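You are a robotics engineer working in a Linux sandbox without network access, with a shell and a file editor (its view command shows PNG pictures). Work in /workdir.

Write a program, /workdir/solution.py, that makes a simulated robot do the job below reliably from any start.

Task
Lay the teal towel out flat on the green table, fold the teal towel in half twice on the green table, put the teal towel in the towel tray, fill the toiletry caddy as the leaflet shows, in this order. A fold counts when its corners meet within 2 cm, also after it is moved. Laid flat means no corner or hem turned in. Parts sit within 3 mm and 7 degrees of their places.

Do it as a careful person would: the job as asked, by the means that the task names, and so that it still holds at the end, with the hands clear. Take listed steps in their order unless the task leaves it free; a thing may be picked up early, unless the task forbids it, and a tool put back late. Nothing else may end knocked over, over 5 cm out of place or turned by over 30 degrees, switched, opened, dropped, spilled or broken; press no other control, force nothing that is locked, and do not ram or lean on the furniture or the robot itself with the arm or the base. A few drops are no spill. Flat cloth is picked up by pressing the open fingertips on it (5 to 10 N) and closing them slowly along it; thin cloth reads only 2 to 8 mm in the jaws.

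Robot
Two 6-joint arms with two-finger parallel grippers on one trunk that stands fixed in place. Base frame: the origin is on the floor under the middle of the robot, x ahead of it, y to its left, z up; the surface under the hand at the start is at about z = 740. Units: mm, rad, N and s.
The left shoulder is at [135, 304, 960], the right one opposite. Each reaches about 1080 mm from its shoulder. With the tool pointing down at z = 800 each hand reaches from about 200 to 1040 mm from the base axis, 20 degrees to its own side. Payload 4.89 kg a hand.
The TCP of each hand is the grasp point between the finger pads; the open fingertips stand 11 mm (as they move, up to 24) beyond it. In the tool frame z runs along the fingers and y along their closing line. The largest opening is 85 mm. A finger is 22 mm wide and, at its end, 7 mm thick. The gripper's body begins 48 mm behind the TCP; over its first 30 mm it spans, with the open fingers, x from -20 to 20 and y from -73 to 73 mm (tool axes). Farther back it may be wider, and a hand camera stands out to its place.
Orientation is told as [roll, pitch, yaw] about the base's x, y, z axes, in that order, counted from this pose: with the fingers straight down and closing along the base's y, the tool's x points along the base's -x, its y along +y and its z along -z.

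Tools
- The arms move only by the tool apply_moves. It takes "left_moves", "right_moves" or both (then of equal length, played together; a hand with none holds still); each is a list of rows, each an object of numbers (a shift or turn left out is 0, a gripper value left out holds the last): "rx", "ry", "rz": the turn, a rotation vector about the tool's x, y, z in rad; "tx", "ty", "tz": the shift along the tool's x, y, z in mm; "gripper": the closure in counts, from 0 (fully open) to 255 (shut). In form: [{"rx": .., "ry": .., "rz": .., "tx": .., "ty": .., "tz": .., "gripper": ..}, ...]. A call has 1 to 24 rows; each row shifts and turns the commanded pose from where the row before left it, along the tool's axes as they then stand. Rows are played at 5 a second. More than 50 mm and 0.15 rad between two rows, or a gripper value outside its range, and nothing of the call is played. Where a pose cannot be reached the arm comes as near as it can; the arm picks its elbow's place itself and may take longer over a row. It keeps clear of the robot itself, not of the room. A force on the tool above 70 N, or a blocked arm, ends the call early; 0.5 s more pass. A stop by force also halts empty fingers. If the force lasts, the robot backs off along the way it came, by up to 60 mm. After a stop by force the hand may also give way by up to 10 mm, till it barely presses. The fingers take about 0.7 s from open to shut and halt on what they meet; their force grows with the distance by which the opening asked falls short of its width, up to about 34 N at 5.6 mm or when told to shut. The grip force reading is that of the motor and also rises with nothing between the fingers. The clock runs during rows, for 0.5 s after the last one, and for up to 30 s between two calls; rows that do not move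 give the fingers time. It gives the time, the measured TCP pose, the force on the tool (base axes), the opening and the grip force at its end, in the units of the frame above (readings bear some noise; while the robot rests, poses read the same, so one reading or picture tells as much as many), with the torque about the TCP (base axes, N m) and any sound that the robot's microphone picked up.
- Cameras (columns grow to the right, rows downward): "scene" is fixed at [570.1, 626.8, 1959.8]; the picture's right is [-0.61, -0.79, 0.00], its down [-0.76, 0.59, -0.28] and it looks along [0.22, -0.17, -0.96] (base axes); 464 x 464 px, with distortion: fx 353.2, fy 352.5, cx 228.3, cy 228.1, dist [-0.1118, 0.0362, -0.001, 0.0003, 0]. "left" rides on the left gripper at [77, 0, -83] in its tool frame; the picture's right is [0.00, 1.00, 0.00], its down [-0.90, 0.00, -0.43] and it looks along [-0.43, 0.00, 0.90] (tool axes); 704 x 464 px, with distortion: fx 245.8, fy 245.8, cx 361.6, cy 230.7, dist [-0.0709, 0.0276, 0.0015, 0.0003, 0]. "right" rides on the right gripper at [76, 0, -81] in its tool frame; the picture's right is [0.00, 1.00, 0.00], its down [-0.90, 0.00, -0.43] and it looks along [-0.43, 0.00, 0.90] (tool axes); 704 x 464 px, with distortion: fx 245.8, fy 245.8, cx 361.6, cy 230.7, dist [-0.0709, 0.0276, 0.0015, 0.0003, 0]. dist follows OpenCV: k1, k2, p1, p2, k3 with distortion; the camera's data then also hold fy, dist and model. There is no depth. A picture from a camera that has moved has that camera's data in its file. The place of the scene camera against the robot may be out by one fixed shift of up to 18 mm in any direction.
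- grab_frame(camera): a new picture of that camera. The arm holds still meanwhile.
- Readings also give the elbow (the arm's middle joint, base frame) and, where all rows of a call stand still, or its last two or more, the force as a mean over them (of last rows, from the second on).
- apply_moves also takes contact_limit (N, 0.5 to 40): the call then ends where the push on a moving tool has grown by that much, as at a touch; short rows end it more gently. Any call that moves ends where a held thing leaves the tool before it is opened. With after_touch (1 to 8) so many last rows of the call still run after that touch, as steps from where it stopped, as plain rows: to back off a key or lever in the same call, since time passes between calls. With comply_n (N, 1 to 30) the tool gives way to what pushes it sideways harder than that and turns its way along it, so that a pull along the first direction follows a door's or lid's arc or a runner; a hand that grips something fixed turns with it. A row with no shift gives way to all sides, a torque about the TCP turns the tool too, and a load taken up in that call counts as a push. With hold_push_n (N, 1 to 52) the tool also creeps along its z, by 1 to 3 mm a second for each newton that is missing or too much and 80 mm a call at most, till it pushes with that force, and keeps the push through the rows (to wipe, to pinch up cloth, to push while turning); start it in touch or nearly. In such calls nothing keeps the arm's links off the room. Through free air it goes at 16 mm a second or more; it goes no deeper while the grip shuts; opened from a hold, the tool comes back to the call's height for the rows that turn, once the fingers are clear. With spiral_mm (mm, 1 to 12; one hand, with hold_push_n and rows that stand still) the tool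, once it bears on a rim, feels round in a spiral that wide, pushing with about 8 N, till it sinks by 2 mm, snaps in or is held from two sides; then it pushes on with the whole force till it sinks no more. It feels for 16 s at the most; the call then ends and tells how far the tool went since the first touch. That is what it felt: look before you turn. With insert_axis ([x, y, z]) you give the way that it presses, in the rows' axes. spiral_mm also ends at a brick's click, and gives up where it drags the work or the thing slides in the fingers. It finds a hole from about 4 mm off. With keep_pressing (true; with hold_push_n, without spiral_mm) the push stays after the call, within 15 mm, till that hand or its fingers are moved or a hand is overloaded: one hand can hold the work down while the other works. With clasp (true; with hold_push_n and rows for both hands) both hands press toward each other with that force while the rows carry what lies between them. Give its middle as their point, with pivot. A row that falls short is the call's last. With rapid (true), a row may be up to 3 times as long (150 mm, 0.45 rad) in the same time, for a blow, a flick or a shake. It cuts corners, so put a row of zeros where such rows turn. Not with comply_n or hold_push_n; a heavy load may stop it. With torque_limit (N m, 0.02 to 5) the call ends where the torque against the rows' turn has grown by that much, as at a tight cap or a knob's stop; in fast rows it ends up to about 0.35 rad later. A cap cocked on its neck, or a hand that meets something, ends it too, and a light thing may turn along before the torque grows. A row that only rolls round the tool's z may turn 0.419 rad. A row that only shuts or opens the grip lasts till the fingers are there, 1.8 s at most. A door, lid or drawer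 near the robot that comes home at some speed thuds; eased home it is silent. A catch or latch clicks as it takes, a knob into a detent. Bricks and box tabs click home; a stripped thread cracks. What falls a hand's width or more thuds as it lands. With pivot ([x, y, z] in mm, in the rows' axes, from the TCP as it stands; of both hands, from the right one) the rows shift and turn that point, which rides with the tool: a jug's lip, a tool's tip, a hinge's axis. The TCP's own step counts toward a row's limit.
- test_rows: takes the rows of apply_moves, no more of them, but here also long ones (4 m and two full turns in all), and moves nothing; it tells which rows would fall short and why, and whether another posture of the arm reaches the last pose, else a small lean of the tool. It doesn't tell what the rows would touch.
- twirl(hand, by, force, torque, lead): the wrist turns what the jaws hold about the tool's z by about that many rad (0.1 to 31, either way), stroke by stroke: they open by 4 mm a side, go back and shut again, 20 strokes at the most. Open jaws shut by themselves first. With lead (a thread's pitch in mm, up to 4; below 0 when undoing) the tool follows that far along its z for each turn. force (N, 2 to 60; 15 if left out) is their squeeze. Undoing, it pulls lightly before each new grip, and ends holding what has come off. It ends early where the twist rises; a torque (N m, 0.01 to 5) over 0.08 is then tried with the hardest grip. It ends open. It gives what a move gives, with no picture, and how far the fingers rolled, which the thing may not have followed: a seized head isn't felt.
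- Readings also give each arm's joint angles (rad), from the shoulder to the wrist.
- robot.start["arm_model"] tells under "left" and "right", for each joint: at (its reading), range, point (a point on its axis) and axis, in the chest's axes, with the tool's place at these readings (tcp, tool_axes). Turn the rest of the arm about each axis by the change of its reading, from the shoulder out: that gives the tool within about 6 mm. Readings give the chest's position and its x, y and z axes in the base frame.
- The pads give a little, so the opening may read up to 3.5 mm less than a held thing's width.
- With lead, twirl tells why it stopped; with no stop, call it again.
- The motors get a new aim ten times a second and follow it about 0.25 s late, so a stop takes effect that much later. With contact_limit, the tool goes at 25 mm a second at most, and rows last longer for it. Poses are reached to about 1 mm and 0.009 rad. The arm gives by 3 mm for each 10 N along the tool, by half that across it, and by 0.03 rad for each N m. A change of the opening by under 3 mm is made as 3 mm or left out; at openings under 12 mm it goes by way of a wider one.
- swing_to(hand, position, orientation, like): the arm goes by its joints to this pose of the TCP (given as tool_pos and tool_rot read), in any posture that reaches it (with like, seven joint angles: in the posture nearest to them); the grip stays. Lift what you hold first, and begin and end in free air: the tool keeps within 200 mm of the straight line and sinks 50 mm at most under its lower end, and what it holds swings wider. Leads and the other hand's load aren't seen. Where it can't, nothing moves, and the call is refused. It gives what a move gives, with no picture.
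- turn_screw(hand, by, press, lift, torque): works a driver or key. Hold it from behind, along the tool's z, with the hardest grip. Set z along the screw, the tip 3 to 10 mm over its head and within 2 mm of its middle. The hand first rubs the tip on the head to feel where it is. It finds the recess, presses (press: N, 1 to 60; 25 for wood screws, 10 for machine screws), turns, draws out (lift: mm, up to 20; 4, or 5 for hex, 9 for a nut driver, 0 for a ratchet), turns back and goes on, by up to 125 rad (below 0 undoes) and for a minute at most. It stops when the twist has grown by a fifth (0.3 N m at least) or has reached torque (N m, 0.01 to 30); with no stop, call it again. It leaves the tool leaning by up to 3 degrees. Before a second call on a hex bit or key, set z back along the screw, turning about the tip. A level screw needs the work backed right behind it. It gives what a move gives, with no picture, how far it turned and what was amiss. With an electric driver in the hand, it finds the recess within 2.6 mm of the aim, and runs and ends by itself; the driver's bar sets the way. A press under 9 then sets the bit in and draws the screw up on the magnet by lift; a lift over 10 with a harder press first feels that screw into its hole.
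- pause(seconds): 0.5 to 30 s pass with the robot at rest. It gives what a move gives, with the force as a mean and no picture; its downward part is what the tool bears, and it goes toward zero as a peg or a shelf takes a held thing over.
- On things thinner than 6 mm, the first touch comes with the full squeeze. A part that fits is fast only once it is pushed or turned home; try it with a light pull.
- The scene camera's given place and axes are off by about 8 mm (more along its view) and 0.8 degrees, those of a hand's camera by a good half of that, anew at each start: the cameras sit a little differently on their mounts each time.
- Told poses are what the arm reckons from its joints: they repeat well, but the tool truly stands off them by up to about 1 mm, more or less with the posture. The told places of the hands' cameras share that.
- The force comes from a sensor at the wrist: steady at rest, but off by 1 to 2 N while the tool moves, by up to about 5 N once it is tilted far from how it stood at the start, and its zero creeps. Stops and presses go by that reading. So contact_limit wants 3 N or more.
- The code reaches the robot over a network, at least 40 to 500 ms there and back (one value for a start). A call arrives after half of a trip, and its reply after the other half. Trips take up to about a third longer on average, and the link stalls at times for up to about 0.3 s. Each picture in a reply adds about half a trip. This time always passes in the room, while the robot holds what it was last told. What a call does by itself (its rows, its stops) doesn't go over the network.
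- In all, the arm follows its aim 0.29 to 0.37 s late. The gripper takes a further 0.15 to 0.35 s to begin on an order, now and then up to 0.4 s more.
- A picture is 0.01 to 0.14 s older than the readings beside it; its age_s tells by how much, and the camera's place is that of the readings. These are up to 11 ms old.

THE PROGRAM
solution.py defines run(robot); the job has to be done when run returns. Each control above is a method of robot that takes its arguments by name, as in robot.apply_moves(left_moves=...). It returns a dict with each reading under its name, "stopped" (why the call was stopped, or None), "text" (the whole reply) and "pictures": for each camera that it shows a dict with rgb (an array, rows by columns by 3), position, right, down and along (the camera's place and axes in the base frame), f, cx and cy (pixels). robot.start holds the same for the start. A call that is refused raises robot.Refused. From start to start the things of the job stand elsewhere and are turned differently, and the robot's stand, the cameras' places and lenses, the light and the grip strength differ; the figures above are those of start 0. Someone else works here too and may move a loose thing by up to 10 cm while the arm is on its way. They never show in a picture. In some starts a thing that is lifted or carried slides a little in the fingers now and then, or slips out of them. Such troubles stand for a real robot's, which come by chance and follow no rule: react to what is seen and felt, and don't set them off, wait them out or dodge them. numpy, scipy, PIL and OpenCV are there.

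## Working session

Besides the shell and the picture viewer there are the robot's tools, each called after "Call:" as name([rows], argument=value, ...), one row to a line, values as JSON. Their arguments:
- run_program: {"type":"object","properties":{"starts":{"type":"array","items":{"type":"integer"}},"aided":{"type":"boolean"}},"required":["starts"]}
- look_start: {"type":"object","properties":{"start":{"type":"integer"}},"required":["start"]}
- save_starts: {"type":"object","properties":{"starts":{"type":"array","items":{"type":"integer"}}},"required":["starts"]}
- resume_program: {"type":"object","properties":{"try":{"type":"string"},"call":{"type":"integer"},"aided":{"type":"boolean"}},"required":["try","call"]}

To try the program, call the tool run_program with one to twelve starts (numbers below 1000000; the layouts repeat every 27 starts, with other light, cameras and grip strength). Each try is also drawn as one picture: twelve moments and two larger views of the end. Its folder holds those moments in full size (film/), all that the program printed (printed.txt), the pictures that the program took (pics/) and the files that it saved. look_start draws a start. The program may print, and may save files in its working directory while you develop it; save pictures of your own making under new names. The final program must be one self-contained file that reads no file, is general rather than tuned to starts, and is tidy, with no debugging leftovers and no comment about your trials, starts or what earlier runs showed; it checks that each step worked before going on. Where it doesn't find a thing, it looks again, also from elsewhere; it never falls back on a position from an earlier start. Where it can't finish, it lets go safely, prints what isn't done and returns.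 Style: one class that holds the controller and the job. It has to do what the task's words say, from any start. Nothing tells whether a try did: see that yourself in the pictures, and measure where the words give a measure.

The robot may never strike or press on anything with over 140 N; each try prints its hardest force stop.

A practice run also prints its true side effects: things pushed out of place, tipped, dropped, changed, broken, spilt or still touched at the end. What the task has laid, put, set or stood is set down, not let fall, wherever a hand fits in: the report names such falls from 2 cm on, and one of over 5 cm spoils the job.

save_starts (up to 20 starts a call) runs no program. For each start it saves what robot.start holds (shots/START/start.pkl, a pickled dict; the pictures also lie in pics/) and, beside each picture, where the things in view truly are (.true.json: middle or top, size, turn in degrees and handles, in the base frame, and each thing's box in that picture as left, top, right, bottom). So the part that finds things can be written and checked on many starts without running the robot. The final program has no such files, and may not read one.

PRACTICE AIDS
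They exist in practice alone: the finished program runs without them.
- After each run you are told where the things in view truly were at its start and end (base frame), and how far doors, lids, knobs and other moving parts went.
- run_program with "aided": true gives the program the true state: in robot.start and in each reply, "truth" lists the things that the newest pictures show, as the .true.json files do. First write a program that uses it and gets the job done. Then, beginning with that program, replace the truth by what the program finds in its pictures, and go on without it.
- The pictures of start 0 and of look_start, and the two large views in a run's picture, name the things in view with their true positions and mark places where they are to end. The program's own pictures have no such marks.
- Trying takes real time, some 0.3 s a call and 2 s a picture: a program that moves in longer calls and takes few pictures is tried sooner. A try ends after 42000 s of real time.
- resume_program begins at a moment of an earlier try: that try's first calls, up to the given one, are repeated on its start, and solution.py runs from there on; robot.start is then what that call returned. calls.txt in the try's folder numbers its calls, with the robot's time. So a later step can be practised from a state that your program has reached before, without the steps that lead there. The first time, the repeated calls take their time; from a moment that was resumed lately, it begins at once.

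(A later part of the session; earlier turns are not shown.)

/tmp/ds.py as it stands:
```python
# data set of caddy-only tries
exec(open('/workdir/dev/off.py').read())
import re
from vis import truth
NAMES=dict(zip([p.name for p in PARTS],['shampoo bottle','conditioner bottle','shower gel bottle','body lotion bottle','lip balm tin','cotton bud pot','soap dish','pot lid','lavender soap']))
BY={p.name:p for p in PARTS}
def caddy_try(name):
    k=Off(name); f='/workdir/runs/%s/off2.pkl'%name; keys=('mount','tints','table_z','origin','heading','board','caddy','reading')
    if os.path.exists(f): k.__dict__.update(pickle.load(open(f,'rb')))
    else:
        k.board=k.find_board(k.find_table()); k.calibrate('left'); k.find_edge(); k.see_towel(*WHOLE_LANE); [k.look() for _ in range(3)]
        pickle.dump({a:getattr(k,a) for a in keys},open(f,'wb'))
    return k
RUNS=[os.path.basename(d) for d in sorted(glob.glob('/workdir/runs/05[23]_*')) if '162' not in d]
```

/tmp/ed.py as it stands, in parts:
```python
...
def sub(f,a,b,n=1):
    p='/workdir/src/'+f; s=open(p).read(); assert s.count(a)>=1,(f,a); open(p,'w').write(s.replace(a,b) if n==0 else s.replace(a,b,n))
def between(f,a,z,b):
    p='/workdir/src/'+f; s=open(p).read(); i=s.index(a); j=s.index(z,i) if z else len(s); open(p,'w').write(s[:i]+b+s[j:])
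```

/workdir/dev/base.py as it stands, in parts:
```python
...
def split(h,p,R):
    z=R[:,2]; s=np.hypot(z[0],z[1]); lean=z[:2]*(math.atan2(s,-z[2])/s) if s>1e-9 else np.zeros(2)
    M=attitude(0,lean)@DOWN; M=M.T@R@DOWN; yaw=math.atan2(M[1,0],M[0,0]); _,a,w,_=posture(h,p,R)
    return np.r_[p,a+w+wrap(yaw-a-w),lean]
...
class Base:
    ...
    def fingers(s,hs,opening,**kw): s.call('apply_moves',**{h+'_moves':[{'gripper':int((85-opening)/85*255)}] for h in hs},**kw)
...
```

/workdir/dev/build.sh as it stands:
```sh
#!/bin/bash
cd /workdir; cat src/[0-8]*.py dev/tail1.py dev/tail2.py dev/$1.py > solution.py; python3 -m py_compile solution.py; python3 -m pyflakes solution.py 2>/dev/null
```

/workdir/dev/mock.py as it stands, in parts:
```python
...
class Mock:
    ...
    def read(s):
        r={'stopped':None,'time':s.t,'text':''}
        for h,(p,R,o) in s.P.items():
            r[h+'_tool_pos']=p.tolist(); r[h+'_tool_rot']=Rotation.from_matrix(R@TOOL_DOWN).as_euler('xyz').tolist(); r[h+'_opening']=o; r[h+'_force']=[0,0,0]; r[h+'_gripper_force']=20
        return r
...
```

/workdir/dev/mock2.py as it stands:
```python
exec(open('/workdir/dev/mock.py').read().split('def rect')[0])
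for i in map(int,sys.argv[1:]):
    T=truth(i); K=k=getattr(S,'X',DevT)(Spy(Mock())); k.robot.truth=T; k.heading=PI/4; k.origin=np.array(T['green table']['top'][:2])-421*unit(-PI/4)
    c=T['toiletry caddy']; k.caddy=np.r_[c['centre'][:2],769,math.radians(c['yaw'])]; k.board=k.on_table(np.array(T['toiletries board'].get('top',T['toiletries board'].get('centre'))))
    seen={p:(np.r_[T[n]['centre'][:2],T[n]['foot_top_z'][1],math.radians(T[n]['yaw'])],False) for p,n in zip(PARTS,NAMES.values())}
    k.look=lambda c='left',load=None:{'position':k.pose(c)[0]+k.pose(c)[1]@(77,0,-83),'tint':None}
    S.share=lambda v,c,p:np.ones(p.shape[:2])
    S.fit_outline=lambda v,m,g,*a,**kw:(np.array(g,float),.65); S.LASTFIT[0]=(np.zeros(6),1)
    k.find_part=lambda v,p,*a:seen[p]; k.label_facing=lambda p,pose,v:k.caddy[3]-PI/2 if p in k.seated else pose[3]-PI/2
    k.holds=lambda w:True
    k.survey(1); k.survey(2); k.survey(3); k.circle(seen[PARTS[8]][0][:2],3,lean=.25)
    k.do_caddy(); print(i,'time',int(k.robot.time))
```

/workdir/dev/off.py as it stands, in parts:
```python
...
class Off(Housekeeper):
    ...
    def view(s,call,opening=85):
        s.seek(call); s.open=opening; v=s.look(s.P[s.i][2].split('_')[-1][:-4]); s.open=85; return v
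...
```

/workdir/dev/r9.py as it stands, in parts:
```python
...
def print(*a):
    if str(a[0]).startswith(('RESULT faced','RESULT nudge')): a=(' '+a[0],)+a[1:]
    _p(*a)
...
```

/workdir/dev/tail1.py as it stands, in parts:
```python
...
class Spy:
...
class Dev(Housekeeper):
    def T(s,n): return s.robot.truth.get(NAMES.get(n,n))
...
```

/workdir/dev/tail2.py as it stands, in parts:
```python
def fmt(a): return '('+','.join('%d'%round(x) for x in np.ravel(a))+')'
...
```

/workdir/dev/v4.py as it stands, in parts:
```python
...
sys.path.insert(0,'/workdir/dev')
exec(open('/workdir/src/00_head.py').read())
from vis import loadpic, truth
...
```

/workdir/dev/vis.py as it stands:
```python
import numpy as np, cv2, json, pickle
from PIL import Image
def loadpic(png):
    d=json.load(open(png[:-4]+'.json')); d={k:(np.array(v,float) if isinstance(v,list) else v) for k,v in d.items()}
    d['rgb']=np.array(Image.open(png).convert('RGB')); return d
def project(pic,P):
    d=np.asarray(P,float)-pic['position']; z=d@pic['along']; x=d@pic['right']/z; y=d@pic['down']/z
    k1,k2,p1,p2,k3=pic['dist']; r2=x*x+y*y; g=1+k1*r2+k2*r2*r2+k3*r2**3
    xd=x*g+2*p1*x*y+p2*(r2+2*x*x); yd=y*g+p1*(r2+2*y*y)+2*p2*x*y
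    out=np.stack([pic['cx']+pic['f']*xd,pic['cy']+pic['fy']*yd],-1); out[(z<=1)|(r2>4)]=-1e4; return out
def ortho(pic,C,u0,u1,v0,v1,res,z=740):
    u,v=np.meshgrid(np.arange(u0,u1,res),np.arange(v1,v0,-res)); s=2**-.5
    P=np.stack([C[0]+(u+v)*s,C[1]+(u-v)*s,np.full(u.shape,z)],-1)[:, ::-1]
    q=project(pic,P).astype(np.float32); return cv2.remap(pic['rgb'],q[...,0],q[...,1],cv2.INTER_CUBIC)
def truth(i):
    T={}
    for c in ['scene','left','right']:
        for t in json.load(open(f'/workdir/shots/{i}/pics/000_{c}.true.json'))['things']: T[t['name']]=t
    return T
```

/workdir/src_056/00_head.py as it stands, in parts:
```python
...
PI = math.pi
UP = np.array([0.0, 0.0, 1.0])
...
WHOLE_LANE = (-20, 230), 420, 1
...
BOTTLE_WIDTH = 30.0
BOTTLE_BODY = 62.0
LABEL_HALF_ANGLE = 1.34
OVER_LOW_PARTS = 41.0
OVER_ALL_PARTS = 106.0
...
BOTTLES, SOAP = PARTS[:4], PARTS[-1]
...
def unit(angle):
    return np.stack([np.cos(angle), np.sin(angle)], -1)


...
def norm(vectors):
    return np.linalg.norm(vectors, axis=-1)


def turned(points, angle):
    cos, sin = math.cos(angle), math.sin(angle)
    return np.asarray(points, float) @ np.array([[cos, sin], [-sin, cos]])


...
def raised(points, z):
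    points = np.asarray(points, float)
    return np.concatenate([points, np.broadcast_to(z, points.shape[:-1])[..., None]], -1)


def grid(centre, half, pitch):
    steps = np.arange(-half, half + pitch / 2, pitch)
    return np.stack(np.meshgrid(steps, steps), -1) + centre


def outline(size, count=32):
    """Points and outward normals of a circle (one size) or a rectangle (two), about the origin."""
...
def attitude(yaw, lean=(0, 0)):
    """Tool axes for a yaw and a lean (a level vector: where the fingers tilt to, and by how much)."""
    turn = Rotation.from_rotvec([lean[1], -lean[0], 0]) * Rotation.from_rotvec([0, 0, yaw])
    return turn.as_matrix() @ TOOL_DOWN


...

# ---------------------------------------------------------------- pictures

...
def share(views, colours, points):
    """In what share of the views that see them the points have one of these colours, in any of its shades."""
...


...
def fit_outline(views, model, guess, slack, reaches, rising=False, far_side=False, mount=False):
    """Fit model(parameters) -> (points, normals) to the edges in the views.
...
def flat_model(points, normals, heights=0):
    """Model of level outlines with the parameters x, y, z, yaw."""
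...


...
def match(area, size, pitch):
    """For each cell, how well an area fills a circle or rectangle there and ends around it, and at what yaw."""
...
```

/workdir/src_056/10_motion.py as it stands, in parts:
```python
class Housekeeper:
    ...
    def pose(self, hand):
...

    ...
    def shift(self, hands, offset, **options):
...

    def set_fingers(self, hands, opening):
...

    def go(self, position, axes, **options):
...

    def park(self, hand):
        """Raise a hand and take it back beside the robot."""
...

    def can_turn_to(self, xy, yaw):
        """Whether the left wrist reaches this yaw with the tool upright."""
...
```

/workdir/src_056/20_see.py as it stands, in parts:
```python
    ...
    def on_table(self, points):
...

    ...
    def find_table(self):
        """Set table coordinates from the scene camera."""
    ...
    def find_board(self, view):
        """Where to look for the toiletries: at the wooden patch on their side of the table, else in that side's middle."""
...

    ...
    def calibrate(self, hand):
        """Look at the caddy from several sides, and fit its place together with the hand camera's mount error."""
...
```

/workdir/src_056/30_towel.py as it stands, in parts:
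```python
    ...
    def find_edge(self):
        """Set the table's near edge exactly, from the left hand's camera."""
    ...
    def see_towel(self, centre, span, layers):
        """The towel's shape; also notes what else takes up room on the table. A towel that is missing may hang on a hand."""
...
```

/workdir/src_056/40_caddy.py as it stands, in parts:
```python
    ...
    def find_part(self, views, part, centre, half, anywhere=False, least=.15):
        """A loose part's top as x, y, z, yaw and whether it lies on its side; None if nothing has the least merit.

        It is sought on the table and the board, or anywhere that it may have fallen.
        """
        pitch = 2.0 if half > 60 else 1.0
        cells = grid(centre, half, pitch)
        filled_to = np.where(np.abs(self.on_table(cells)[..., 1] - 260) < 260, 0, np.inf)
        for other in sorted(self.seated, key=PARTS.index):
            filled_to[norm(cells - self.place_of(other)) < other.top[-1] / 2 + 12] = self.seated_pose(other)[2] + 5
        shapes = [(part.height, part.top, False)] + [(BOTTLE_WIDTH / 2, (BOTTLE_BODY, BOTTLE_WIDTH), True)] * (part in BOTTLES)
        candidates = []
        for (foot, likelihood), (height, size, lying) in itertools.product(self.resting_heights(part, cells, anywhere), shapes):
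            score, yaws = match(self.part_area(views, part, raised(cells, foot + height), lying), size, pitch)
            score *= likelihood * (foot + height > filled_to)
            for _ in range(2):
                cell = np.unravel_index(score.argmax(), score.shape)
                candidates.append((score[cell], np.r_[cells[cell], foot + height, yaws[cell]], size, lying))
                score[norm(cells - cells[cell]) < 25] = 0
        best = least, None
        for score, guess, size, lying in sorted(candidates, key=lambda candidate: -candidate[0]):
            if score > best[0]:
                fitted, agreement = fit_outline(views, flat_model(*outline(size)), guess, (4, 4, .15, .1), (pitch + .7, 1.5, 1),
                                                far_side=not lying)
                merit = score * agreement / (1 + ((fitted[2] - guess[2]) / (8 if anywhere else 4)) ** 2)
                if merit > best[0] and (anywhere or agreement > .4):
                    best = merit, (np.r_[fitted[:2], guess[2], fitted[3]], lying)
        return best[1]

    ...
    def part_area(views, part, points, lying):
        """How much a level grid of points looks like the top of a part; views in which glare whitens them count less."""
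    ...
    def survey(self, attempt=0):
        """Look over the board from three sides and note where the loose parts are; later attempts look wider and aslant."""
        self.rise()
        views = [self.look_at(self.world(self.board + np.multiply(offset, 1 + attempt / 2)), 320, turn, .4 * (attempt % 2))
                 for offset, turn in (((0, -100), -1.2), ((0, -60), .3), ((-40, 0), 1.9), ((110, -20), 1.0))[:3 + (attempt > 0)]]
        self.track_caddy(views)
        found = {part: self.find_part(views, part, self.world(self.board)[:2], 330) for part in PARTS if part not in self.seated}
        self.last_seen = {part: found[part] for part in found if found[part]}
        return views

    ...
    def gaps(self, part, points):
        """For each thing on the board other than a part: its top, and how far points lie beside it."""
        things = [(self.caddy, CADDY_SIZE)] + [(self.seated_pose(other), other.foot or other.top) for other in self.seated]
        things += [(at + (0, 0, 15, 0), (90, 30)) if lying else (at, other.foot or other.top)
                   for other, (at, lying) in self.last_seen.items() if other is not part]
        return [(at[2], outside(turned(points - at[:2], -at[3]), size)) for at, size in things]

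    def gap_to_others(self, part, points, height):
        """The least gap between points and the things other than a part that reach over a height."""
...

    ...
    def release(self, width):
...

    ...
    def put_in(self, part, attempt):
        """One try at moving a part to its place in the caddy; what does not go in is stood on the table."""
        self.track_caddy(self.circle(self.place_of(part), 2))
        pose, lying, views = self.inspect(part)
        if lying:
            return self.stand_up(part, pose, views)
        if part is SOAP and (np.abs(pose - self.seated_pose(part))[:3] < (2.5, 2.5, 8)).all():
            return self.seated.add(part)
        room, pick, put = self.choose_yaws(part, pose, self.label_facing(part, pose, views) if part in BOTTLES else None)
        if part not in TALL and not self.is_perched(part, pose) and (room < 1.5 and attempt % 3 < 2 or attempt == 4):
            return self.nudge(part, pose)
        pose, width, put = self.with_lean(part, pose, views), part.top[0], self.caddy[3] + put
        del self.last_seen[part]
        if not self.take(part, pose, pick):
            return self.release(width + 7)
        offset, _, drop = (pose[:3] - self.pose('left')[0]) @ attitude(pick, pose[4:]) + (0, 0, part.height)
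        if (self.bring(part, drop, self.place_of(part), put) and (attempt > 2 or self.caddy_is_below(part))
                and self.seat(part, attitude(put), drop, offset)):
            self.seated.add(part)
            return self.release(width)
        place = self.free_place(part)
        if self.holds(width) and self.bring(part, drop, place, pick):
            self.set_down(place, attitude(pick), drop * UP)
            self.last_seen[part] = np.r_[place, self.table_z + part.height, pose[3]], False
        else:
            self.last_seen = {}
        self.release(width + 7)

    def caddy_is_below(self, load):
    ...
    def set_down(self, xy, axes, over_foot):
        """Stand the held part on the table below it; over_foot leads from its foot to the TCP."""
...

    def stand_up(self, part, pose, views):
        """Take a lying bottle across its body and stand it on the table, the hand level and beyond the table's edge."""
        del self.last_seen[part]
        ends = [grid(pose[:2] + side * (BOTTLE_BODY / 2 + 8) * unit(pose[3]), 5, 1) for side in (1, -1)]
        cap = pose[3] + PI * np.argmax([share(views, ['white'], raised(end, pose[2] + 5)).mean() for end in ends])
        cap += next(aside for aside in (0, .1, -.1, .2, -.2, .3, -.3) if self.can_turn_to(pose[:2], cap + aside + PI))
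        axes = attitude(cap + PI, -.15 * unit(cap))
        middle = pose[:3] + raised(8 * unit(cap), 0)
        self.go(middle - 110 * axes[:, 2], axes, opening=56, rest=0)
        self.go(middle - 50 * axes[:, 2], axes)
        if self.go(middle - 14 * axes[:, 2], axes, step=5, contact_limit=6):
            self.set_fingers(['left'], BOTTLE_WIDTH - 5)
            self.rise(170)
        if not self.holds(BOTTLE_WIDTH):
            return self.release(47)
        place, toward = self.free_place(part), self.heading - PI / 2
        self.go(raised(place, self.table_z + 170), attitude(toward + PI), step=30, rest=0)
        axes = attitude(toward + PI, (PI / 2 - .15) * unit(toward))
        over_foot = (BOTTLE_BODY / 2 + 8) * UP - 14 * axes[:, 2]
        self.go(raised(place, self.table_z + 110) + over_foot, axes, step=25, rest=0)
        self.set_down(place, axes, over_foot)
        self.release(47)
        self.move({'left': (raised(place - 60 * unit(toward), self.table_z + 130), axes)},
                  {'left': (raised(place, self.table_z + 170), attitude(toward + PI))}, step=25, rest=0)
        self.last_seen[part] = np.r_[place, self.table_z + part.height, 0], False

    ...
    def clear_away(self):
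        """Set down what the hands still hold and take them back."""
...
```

```bash
cd /workdir; cat > /tmp/s2.py <<'E'
exec(open('/tmp/ds.py').read())
RUNS=[os.path.basename(d) for d in sorted(glob.glob('/workdir/runs/05[2345]_*')) if '162' not in d]
for name in RUNS[int(sys.argv[1])::2]:
    L=open('/workdir/runs/%s/log.txt'%name).read().split('\n')
    if not any('lying' in l for l in L): continue
    k=caddy_try(name); drops=0; last=np.zeros(4)
    for l in L:
        drops+="RESULT drop" in l
        m=re.match(r'#(\d+) t\d+ inspect (.*?) \[(.*?)\] (lying)?.*array\(\[(.*?)\]\), (\S+), (\d+)',l)
        if not m or not m.group(4): continue
        part=BY[m.group(2)]; pose=np.array(m.group(3).split(),float); T=pose[:3]-np.array(m.group(5).split(','),float); c=int(m.group(1))
        if norm(pose[:2]-last[:2])<8: continue
        last=pose
        views=[k.view(c) for c in [p[0] for p in k.P if p[0]<=c+drops][-4:]]
        out=[]; cells=grid(pose[:2],50,1)
        for h in (12,15,18,21,24,27,30,33):
            sc,y=match(k.part_area(views,part,raised(cells,k.table_z+h),True),(62,30),1); cell=np.unravel_index(sc.argmax(),sc.shape); g=np.r_[cells[cell],k.table_z+h,y[cell]]
            f,a=fit_outline(views,flat_model(*outline((62,30))),g,(4,4,.15,.1),(1.7,1.5,1)); out.append('%d:%.2f/%.2f/%+.1f'%(h,sc.max(),a,f[2]-g[2]))
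        r=k.find_part(views,part,pose[:2],50,True)
        print(name,c,part.name[:5],'top %d'%(T[2]-740),'got %d'%(r[0][2]-k.table_z+.5),*out,flush=True)
E
python3 /tmp/s2.py 0 > /tmp/o0.txt 2>&1 & python3 /tmp/s2.py 1 > /tmp/o1.txt 2>&1; wait; cat /tmp/o0.txt /tmp/o1.txt | sort -k5,5n
```

```text
054_start189 86 shamp top 30 got 24 12:0.78/0.59/+5.7 15:0.83/0.57/+2.9 18:0.87/0.55/+0.0 21:0.89/0.62/-1.9 24:0.87/0.51/-0.0 27:0.82/0.60/-1.7 30:0.74/0.63/-7.2 33:0.67/0.61/-7.7
053_start172 69 shamp top 31 got 24 12:0.58/0.44/-0.1 15:0.55/0.46/+5.6 18:0.60/0.55/+3.9 21:0.66/0.77/+3.8 24:0.73/0.72/+2.0 27:0.74/0.65/+0.7 30:0.71/0.65/-2.1 33:0.67/0.68/-4.3
052_start140 106 showe top 32 got 15 12:0.80/0.80/+5.9 15:0.87/0.80/+2.9 18:0.91/0.74/-0.0 21:0.93/0.75/-2.9 24:0.91/0.71/-5.9 27:0.86/0.76/-8.2 30:0.80/0.75/-9.5 33:0.73/0.73/-9.3
052_start148 73 condi top 32 got 24 12:0.83/0.69/+5.8 15:0.89/0.71/+3.3 18:0.93/0.73/+0.3 21:0.93/0.63/+1.4 24:0.89/0.66/-0.6 27:0.81/0.66/-4.4 30:0.70/0.73/-6.6 33:0.64/0.75/-7.9
052_start155 103 showe top 32 got 15 12:0.79/0.72/+6.0 15:0.85/0.74/+3.1 18:0.89/0.68/+0.0 21:0.90/0.73/-2.8 24:0.89/0.75/-5.8 27:0.84/0.71/-8.0 30:0.78/0.73/-8.8 33:0.72/0.73/-9.3
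053_start168 303 body  top 32 got 24 12:0.44/0.49/-0.6 15:0.45/0.53/+3.3 18:0.46/0.46/+5.6 21:0.46/0.49/-2.5 24:0.45/0.74/+2.2 27:0.44/0.71/-0.7 30:0.42/0.71/-3.5 33:0.40/0.73/-4.5
055_start221 117 showe top 32 got 15 12:0.83/0.84/+6.0 15:0.89/0.85/+3.0 18:0.92/0.76/+0.0 21:0.93/0.77/-2.9 24:0.91/0.74/-5.6 27:0.86/0.77/-8.1 30:0.80/0.76/-9.5 33:0.74/0.83/-10.4
052_start155 125 showe top 34 got 15 12:0.78/0.77/+5.6 15:0.84/0.78/+2.9 18:0.88/0.73/+0.0 21:0.90/0.74/-3.0 24:0.89/0.73/-5.9 27:0.85/0.73/-8.0 30:0.79/0.74/-9.5 33:0.72/0.67/-10.1
052_start161 73 condi top 36 got 24 12:0.83/0.66/+5.4 15:0.89/0.69/+2.7 18:0.94/0.68/-0.3 21:0.96/0.71/-1.8 24:0.93/0.70/-1.5 27:0.89/0.66/-3.9 30:0.82/0.63/-6.6 33:0.76/0.68/-8.1
053_start168 105 shamp top 36 got 24 12:0.79/0.59/+5.1 15:0.82/0.54/+2.8 18:0.84/0.55/-0.1 21:0.83/0.48/+1.6 24:0.81/0.65/+1.1 27:0.75/0.60/-1.3 30:0.69/0.62/-4.5 33:0.62/0.65/-7.1
054_start185 132 shamp top 36 got 24 12:0.52/0.36/+0.1 15:0.49/0.50/+3.6 18:0.48/0.51/+2.5 21:0.55/0.52/+2.0 24:0.66/0.73/+1.9 27:0.70/0.55/+0.1 30:0.67/0.71/-3.5 33:0.64/0.64/-0.0
054_start196 61 shamp top 39 got 15 12:0.65/0.55/+1.1 15:0.69/0.46/+0.0 18:0.73/0.59/+5.4 21:0.77/0.55/+2.4 24:0.79/0.58/+5.4 27:0.79/0.62/+2.4 30:0.78/0.59/-0.1 33:0.76/0.66/+1.4
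054_start196 101 shamp top 40 got 24 12:0.60/0.48/+3.0 15:0.65/0.66/+9.3 18:0.69/0.70/+7.6 21:0.74/0.68/+5.6 24:0.77/0.68/+3.4 27:0.79/0.60/+0.1 30:0.80/0.55/+0.1 33:0.79/0.68/+0.8
054_start185 833 body  top 41 got 24 12:0.58/0.43/+1.9 15:0.63/0.44/-0.3 18:0.67/0.65/+8.3 21:0.73/0.59/+6.1 24:0.78/0.56/+3.3 27:0.81/0.54/+0.1 30:0.82/0.70/-1.7 33:0.75/0.69/-3.3
053_start174 130 condi top 42 got 24 12:0.60/0.56/+9.2 15:0.68/0.71/+10.4 18:0.78/0.70/+8.1 21:0.86/0.67/+5.6 24:0.90/0.59/+2.7 27:0.93/0.66/-0.1 30:0.95/0.63/-3.3 33:0.93/0.59/-6.1
054_start203 86 shamp top 42 got 24 12:0.58/0.66/+8.5 15:0.63/0.67/+6.4 18:0.69/0.62/+3.6 21:0.76/0.61/+0.2 24:0.84/0.59/+3.7 27:0.88/0.52/+0.6 30:0.90/0.52/-0.0 33:0.88/0.55/-0.1
052_start158 109 condi top 44 got 24 12:0.48/0.51/+0.5 15:0.52/0.49/+1.9 18:0.57/0.48/+1.8 21:0.62/0.47/-1.1 24:0.69/0.61/+4.5 27:0.73/0.64/+3.2 30:0.73/0.71/+0.4 33:0.72/0.72/+0.7
053_start164 164 showe top 45 got 24 12:0.60/0.59/+8.1 15:0.68/0.68/+10.7 18:0.76/0.70/+9.7 21:0.84/0.69/+8.3 24:0.88/0.62/+7.0 27:0.93/0.70/+2.4 30:0.96/0.58/-0.0 33:0.95/0.72/-3.3
053_start166 72 shamp top 45 got 24 12:0.56/0.56/-0.4 15:0.59/0.52/+3.0 18:0.59/0.61/+0.5 21:0.64/0.58/-2.2 24:0.69/0.43/-1.0 27:0.75/0.62/+2.6 30:0.75/0.66/+0.3 33:0.72/0.61/+1.1
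053_start168 84 shamp top 65 got 44 12:0.33/0.45/+3.0 15:0.37/0.41/+0.3 18:0.40/0.33/+4.3 21:0.43/0.43/+6.9 24:0.46/0.41/+3.8 27:0.49/0.49/+6.7 30:0.54/0.48/+6.1 33:0.59/0.48/+1.6
053_start184 226 showe top 65 got 44 12:0.32/0.41/+0.7 15:0.34/0.40/+0.0 18:0.37/0.36/+0.7 21:0.41/0.41/+2.9 24:0.45/0.45/+1.1 27:0.49/0.41/+0.0 30:0.53/0.49/+6.6 33:0.59/0.55/+7.5
054_start189 65 shamp top 65 got 44 12:0.34/0.37/+0.0 15:0.36/0.41/+3.0 18:0.38/0.41/+0.0 21:0.40/0.27/+3.5 24:0.44/0.30/+0.0 27:0.45/0.32/+0.0 30:0.51/0.41/+0.7 33:0.58/0.62/+11.1
054_start211 116 condi top 65 got 44 12:0.39/0.33/+2.5 15:0.43/0.38/+8.8 18:0.45/0.39/+6.8 21:0.48/0.46/+7.4 24:0.52/0.41/+5.5 27:0.56/0.50/+6.3 30:0.62/0.59/+8.1 33:0.69/0.62/+7.4
```

```bash
cd /workdir; python3 - <<'E'
exec(open('/tmp/ed.py').read())
sub('00_head.py',"BOTTLE_BODY = 62.0\n","BOTTLE_BODY = 62.0\nBULGE = 5.0  # seen aslant, the outline of a lying bottle is so far above its axis\n")
sub('40_caddy.py',"[(BOTTLE_WIDTH / 2, (BOTTLE_BODY","[(BOTTLE_WIDTH / 2 + BULGE, (BOTTLE_BODY")
sub('40_caddy.py',"(at + (0, 0, 15, 0), (90, 30)) if lying","(at + (0, 0, BOTTLE_WIDTH / 2 - BULGE, 0), (90, BOTTLE_WIDTH)) if lying")
between('40_caddy.py',"    def stand_up(self","        if self.go(middle - 14",'''    def grip_across(self, part, middle, cap):
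        """The opening and the tool's axes for taking a lying bottle: narrower and rolled aside where a neighbour is close."""
        def room(grip):
            flanks = [(x, side * (grip[0] / 2 + out), z) for x in (-15, 15) for side in (-1, 1)
                      for out, z in ((8, 0), (14, -17), (25, -32), (36, -47))]
            return min(2, *(self.gap_to_others(part, point[None, :2], point[2] - 4) for point in middle + flanks @ grip[1].T))

        return max(((opening, attitude(cap + PI, turned((-.15, roll), cap)))
                    for opening, roll in ((56, 0), (48, 0), (41, 0), (41, .2), (41, -.2))), key=room)

    def stand_up(self, part, pose, views):
        """Take a lying bottle across its body and stand it on the table, the hand level and beyond the table's edge."""
        del self.last_seen[part]
        ends = [grid(pose[:2] + side * (BOTTLE_BODY / 2 + 8) * unit(pose[3]), 5, 1) for side in (1, -1)]
        cap = pose[3] + PI * np.argmax([share(views, ['white'], raised(end, pose[2])).mean() for end in ends])
        middle = pose[:3] + raised(8 * unit(cap), -BULGE)
        cap += next(aside for aside in (0, .1, -.1, .2, -.2, .3, -.3) if self.can_turn_to(pose[:2], cap + aside + PI))
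        opening, axes = self.grip_across(part, middle, cap)
        self.go(middle - 110 * axes[:, 2], axes, opening=opening, rest=0)
        self.go(middle - 50 * axes[:, 2], axes)
''')
sub('40_caddy.py',"if self.go(middle - 14 * axes[:, 2], axes, step=5","if self.go(middle - 15 * axes[:, 2], axes, step=5")
sub('40_caddy.py',"* UP - 14 * axes[:, 2]","* UP - 15 * axes[:, 2]")
sub('40_caddy.py',"""            self.set_down(place, attitude(pick), drop * UP)
""","""            print(f'Trying again: the {part.name} did not go in.')
            self.set_down(place, attitude(pick), drop * UP)
""")
sub('40_caddy.py',"""        else:
            self.last_seen = {}
""","""        else:
            print(f'Trying again: the {part.name} slipped from the fingers.')
            self.last_seen = {}
""")
E
sed -n '/def stand_up/,/the caddy.s part/p' src/40_caddy.py
```

```text
    def stand_up(self, part, pose, views):
        """Take a lying bottle across its body and stand it on the table, the hand level and beyond the table's edge."""
        del self.last_seen[part]
        ends = [grid(pose[:2] + side * (BOTTLE_BODY / 2 + 8) * unit(pose[3]), 5, 1) for side in (1, -1)]
        cap = pose[3] + PI * np.argmax([share(views, ['white'], raised(end, pose[2])).mean() for end in ends])
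        middle = pose[:3] + raised(8 * unit(cap), -BULGE)
        cap += next(aside for aside in (0, .1, -.1, .2, -.2, .3, -.3) if self.can_turn_to(pose[:2], cap + aside + PI))
        opening, axes = self.grip_across(part, middle, cap)
        self.go(middle - 110 * axes[:, 2], axes, opening=opening, rest=0)
        self.go(middle - 50 * axes[:, 2], axes)
        if self.go(middle - 15 * axes[:, 2], axes, step=5, contact_limit=6):
            self.set_fingers(['left'], BOTTLE_WIDTH - 5)
            self.rise(170)
        if not self.holds(BOTTLE_WIDTH):
            return self.release(47)
        place, toward = self.free_place(part), self.heading - PI / 2
        self.go(raised(place, self.table_z + 170), attitude(toward + PI), step=30, rest=0)
        axes = attitude(toward + PI, (PI / 2 - .15) * unit(toward))
        over_foot = (BOTTLE_BODY / 2 + 8) * UP - 15 * axes[:, 2]
        self.go(raised(place, self.table_z + 110) + over_foot, axes, step=25, rest=0)
        self.set_down(place, axes, over_foot)
        self.release(47)
        self.move({'left': (raised(place - 60 * unit(toward), self.table_z + 130), axes)},
                  {'left': (raised(place, self.table_z + 170), attitude(toward + PI))}, step=25, rest=0)
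        self.last_seen[part] = np.r_[place, self.table_z + part.height, 0], False

    # ------------------------------------------------------------ the caddy's part of the job
```

```bash
cd /workdir; python3 - <<'E'
exec(open('/tmp/ed.py').read())
sub('40_caddy.py',"""        if self.go(middle - 15 * axes[:, 2], axes, step=5, contact_limit=6):
""","""        self.go(middle - 15 * axes[:, 2], axes, step=5, contact_limit=6)
        if norm(self.pose('left')[0] - middle) < 20:
""")
sub('40_caddy.py',"""            return self.release(47)
""","""            print(f'Trying again: the fingers do not hold the lying {part.name}.')
            return self.release(opening - 9)
""")
E
sed -i 's/for h in (12,15,18,21,24,27,30,33)/for h in ()/' /tmp/s2.py
(python3 /tmp/s2.py 0; timeout 500 python3 /tmp/d2.py first 0) > /tmp/o0.txt 2>&1 & (python3 /tmp/s2.py 1; timeout 500 python3 /tmp/d2.py first 1) > /tmp/o1.txt 2>&1; wait; cat /tmp/o0.txt /tmp/o1.txt | sort -k5,5n
```

```text
052_start140 106 shower gel lying (array([538.1, -71.5, 758.7,   0.8]), True) [538.1 -71.5 753.7   0.8]
052_start148 73 conditioner lying (array([432.9, 172.5, 759.4,   0.6]), True) [432.4 172.1 763.4   0.6]
052_start155 103 shower gel lying (array([422.1,  31. , 759. ,   0.7]), True) [421.9  30.8 754.    0.7]
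052_start158 229 lip balm tin [-0.2  0.6 -3.1] tilt 24 true 27 a 1.00 t 0.7
052_start161 73 conditioner lying (array([501.3, 103.5, 759.8,   0.9]), True) [501.8 102.2 763.8   0.9]
054_start189 86 shamp top 30 got 20
053_start172 69 shamp top 31 got 29
052_start140 106 showe top 32 got 20
052_start148 73 condi top 32 got 20
052_start155 103 showe top 32 got 20
053_start168 303 body  top 32 got 20
055_start221 117 showe top 32 got 20
052_start155 125 showe top 34 got 20
052_start161 73 condi top 36 got 20
053_start168 105 shamp top 36 got 20
054_start185 132 shamp top 36 got 29
054_start196 61 shamp top 39 got 29
054_start196 101 shamp top 40 got 29
054_start185 833 body  top 41 got 29
053_start174 130 condi top 42 got 29
054_start203 86 shamp top 42 got 29
052_start158 109 condi top 44 got 29
053_start164 164 showe top 45 got 29
053_start166 72 shamp top 45 got 29
053_start168 84 shamp top 65 got 49
053_start184 226 showe top 65 got 49
054_start189 65 shamp top 65 got 49
054_start211 116 condi top 65 got 49
```

```bash
cd /workdir; cat > dev/r12.py <<'E'
class X(DevT):
    dropped=set(); rng=np.random.default_rng(1)
    def take(s,part,pose,yaw):
        r=super().take(part,pose,yaw)
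        if r and part not in s.dropped and part not in s.seated and part in BOTTLES:
            s.dropped.add(part)
            for _ in range(200):
                w=unit(s.rng.uniform(0,2*PI)); line=pose[:2]+np.arange(20,95,10)[:,None]*w; g=s.gap_to_others(part,line,s.table_z+12); uv=s.on_table(line[-1])
                if 17<g<30+_/3 and uv[1]>70 and uv[0]>-430: break
            A=attitude(yaw,-.6*w); s.shift(['left'],8*UP,rest=0); s.go(pose[:3]+(11-77)*UP-89*A[:,2],A,step=10)
            s.set_fingers(['left'],36); s.shift(['left'],-30*A[:,2]); s.last_seen={}; return False
        return r
    def grip_across(s,part,middle,cap):
        r=super().grip_across(part,middle,cap); t=s.T(part.name); s.g='o%d roll %.1f z%d/%d at %s'%(r[0],r[1][2,1],middle[2]-740,t['centre'][2]-740,fmt(s.on_table(middle))); return r
    def stand_up(s,part,*a):
        n=s.robot.n; super().stand_up(part,*a); print('RESULT up #%d'%n,part.name[:5],s.g,part in s.last_seen)
_p=print
def print(*a):
    if str(a[0]).startswith(('RESULT faced','RESULT nudge','Trying again: the fingers do')): a=(' '+a[0],)+a[1:]
    _p(*a)
def run(robot):
    k=X(Spy(robot)); k.robot.watch=False; k.rng=np.random.default_rng(int(robot.start['pictures']['scene']['rgb'].sum()))
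    k.board = k.find_board(k.find_table()); k.calibrate('left'); k.find_edge(); k.see_towel(*WHOLE_LANE); k.park('right'); k.survey()
    for part in BOTTLES:
        why='attempts'
        try:
            for attempt in range(8):
                if part not in k.seated: k.put_in(part,attempt)
        except (RuntimeError,ValueError) as e: why=str(e)
        if part not in k.seated:
            t=k.T(part.name); print('FAILED',part.name,why,'#%d'%k.robot.n,k.on_table(np.array(t['centre'])).round(),t['foot_top_z'],t['tilt'])
    k.clear_away()
E
bash dev/build.sh r12; sed 's/^    k.survey(1);.*/    k.survey(); k.stand_up(PARTS[3],seen[PARTS[3]][0]-(0,0,48,0),[]); k.survey(); k.stand_up(PARTS[2],seen[PARTS[2]][0]-(15,0,48,0),[])/' dev/mock2.py > /tmp/m12.py; python3 /tmp/m12.py 2 15 2>&1 | tail -20
```

```text
RESULT up #3 body  o56 roll 0.0 z33/47 at (-402,150) True
RESULT up #19 showe o41 roll 0.0 z33/47 at (-349,203) True
RESULT misplaced [] t772
2 time 772
RESULT up #3 body  o56 roll 0.0 z33/47 at (-398,130) True
RESULT up #19 showe o56 roll 0.0 z33/47 at (-373,212) True
RESULT misplaced [] t554
15 time 554
```

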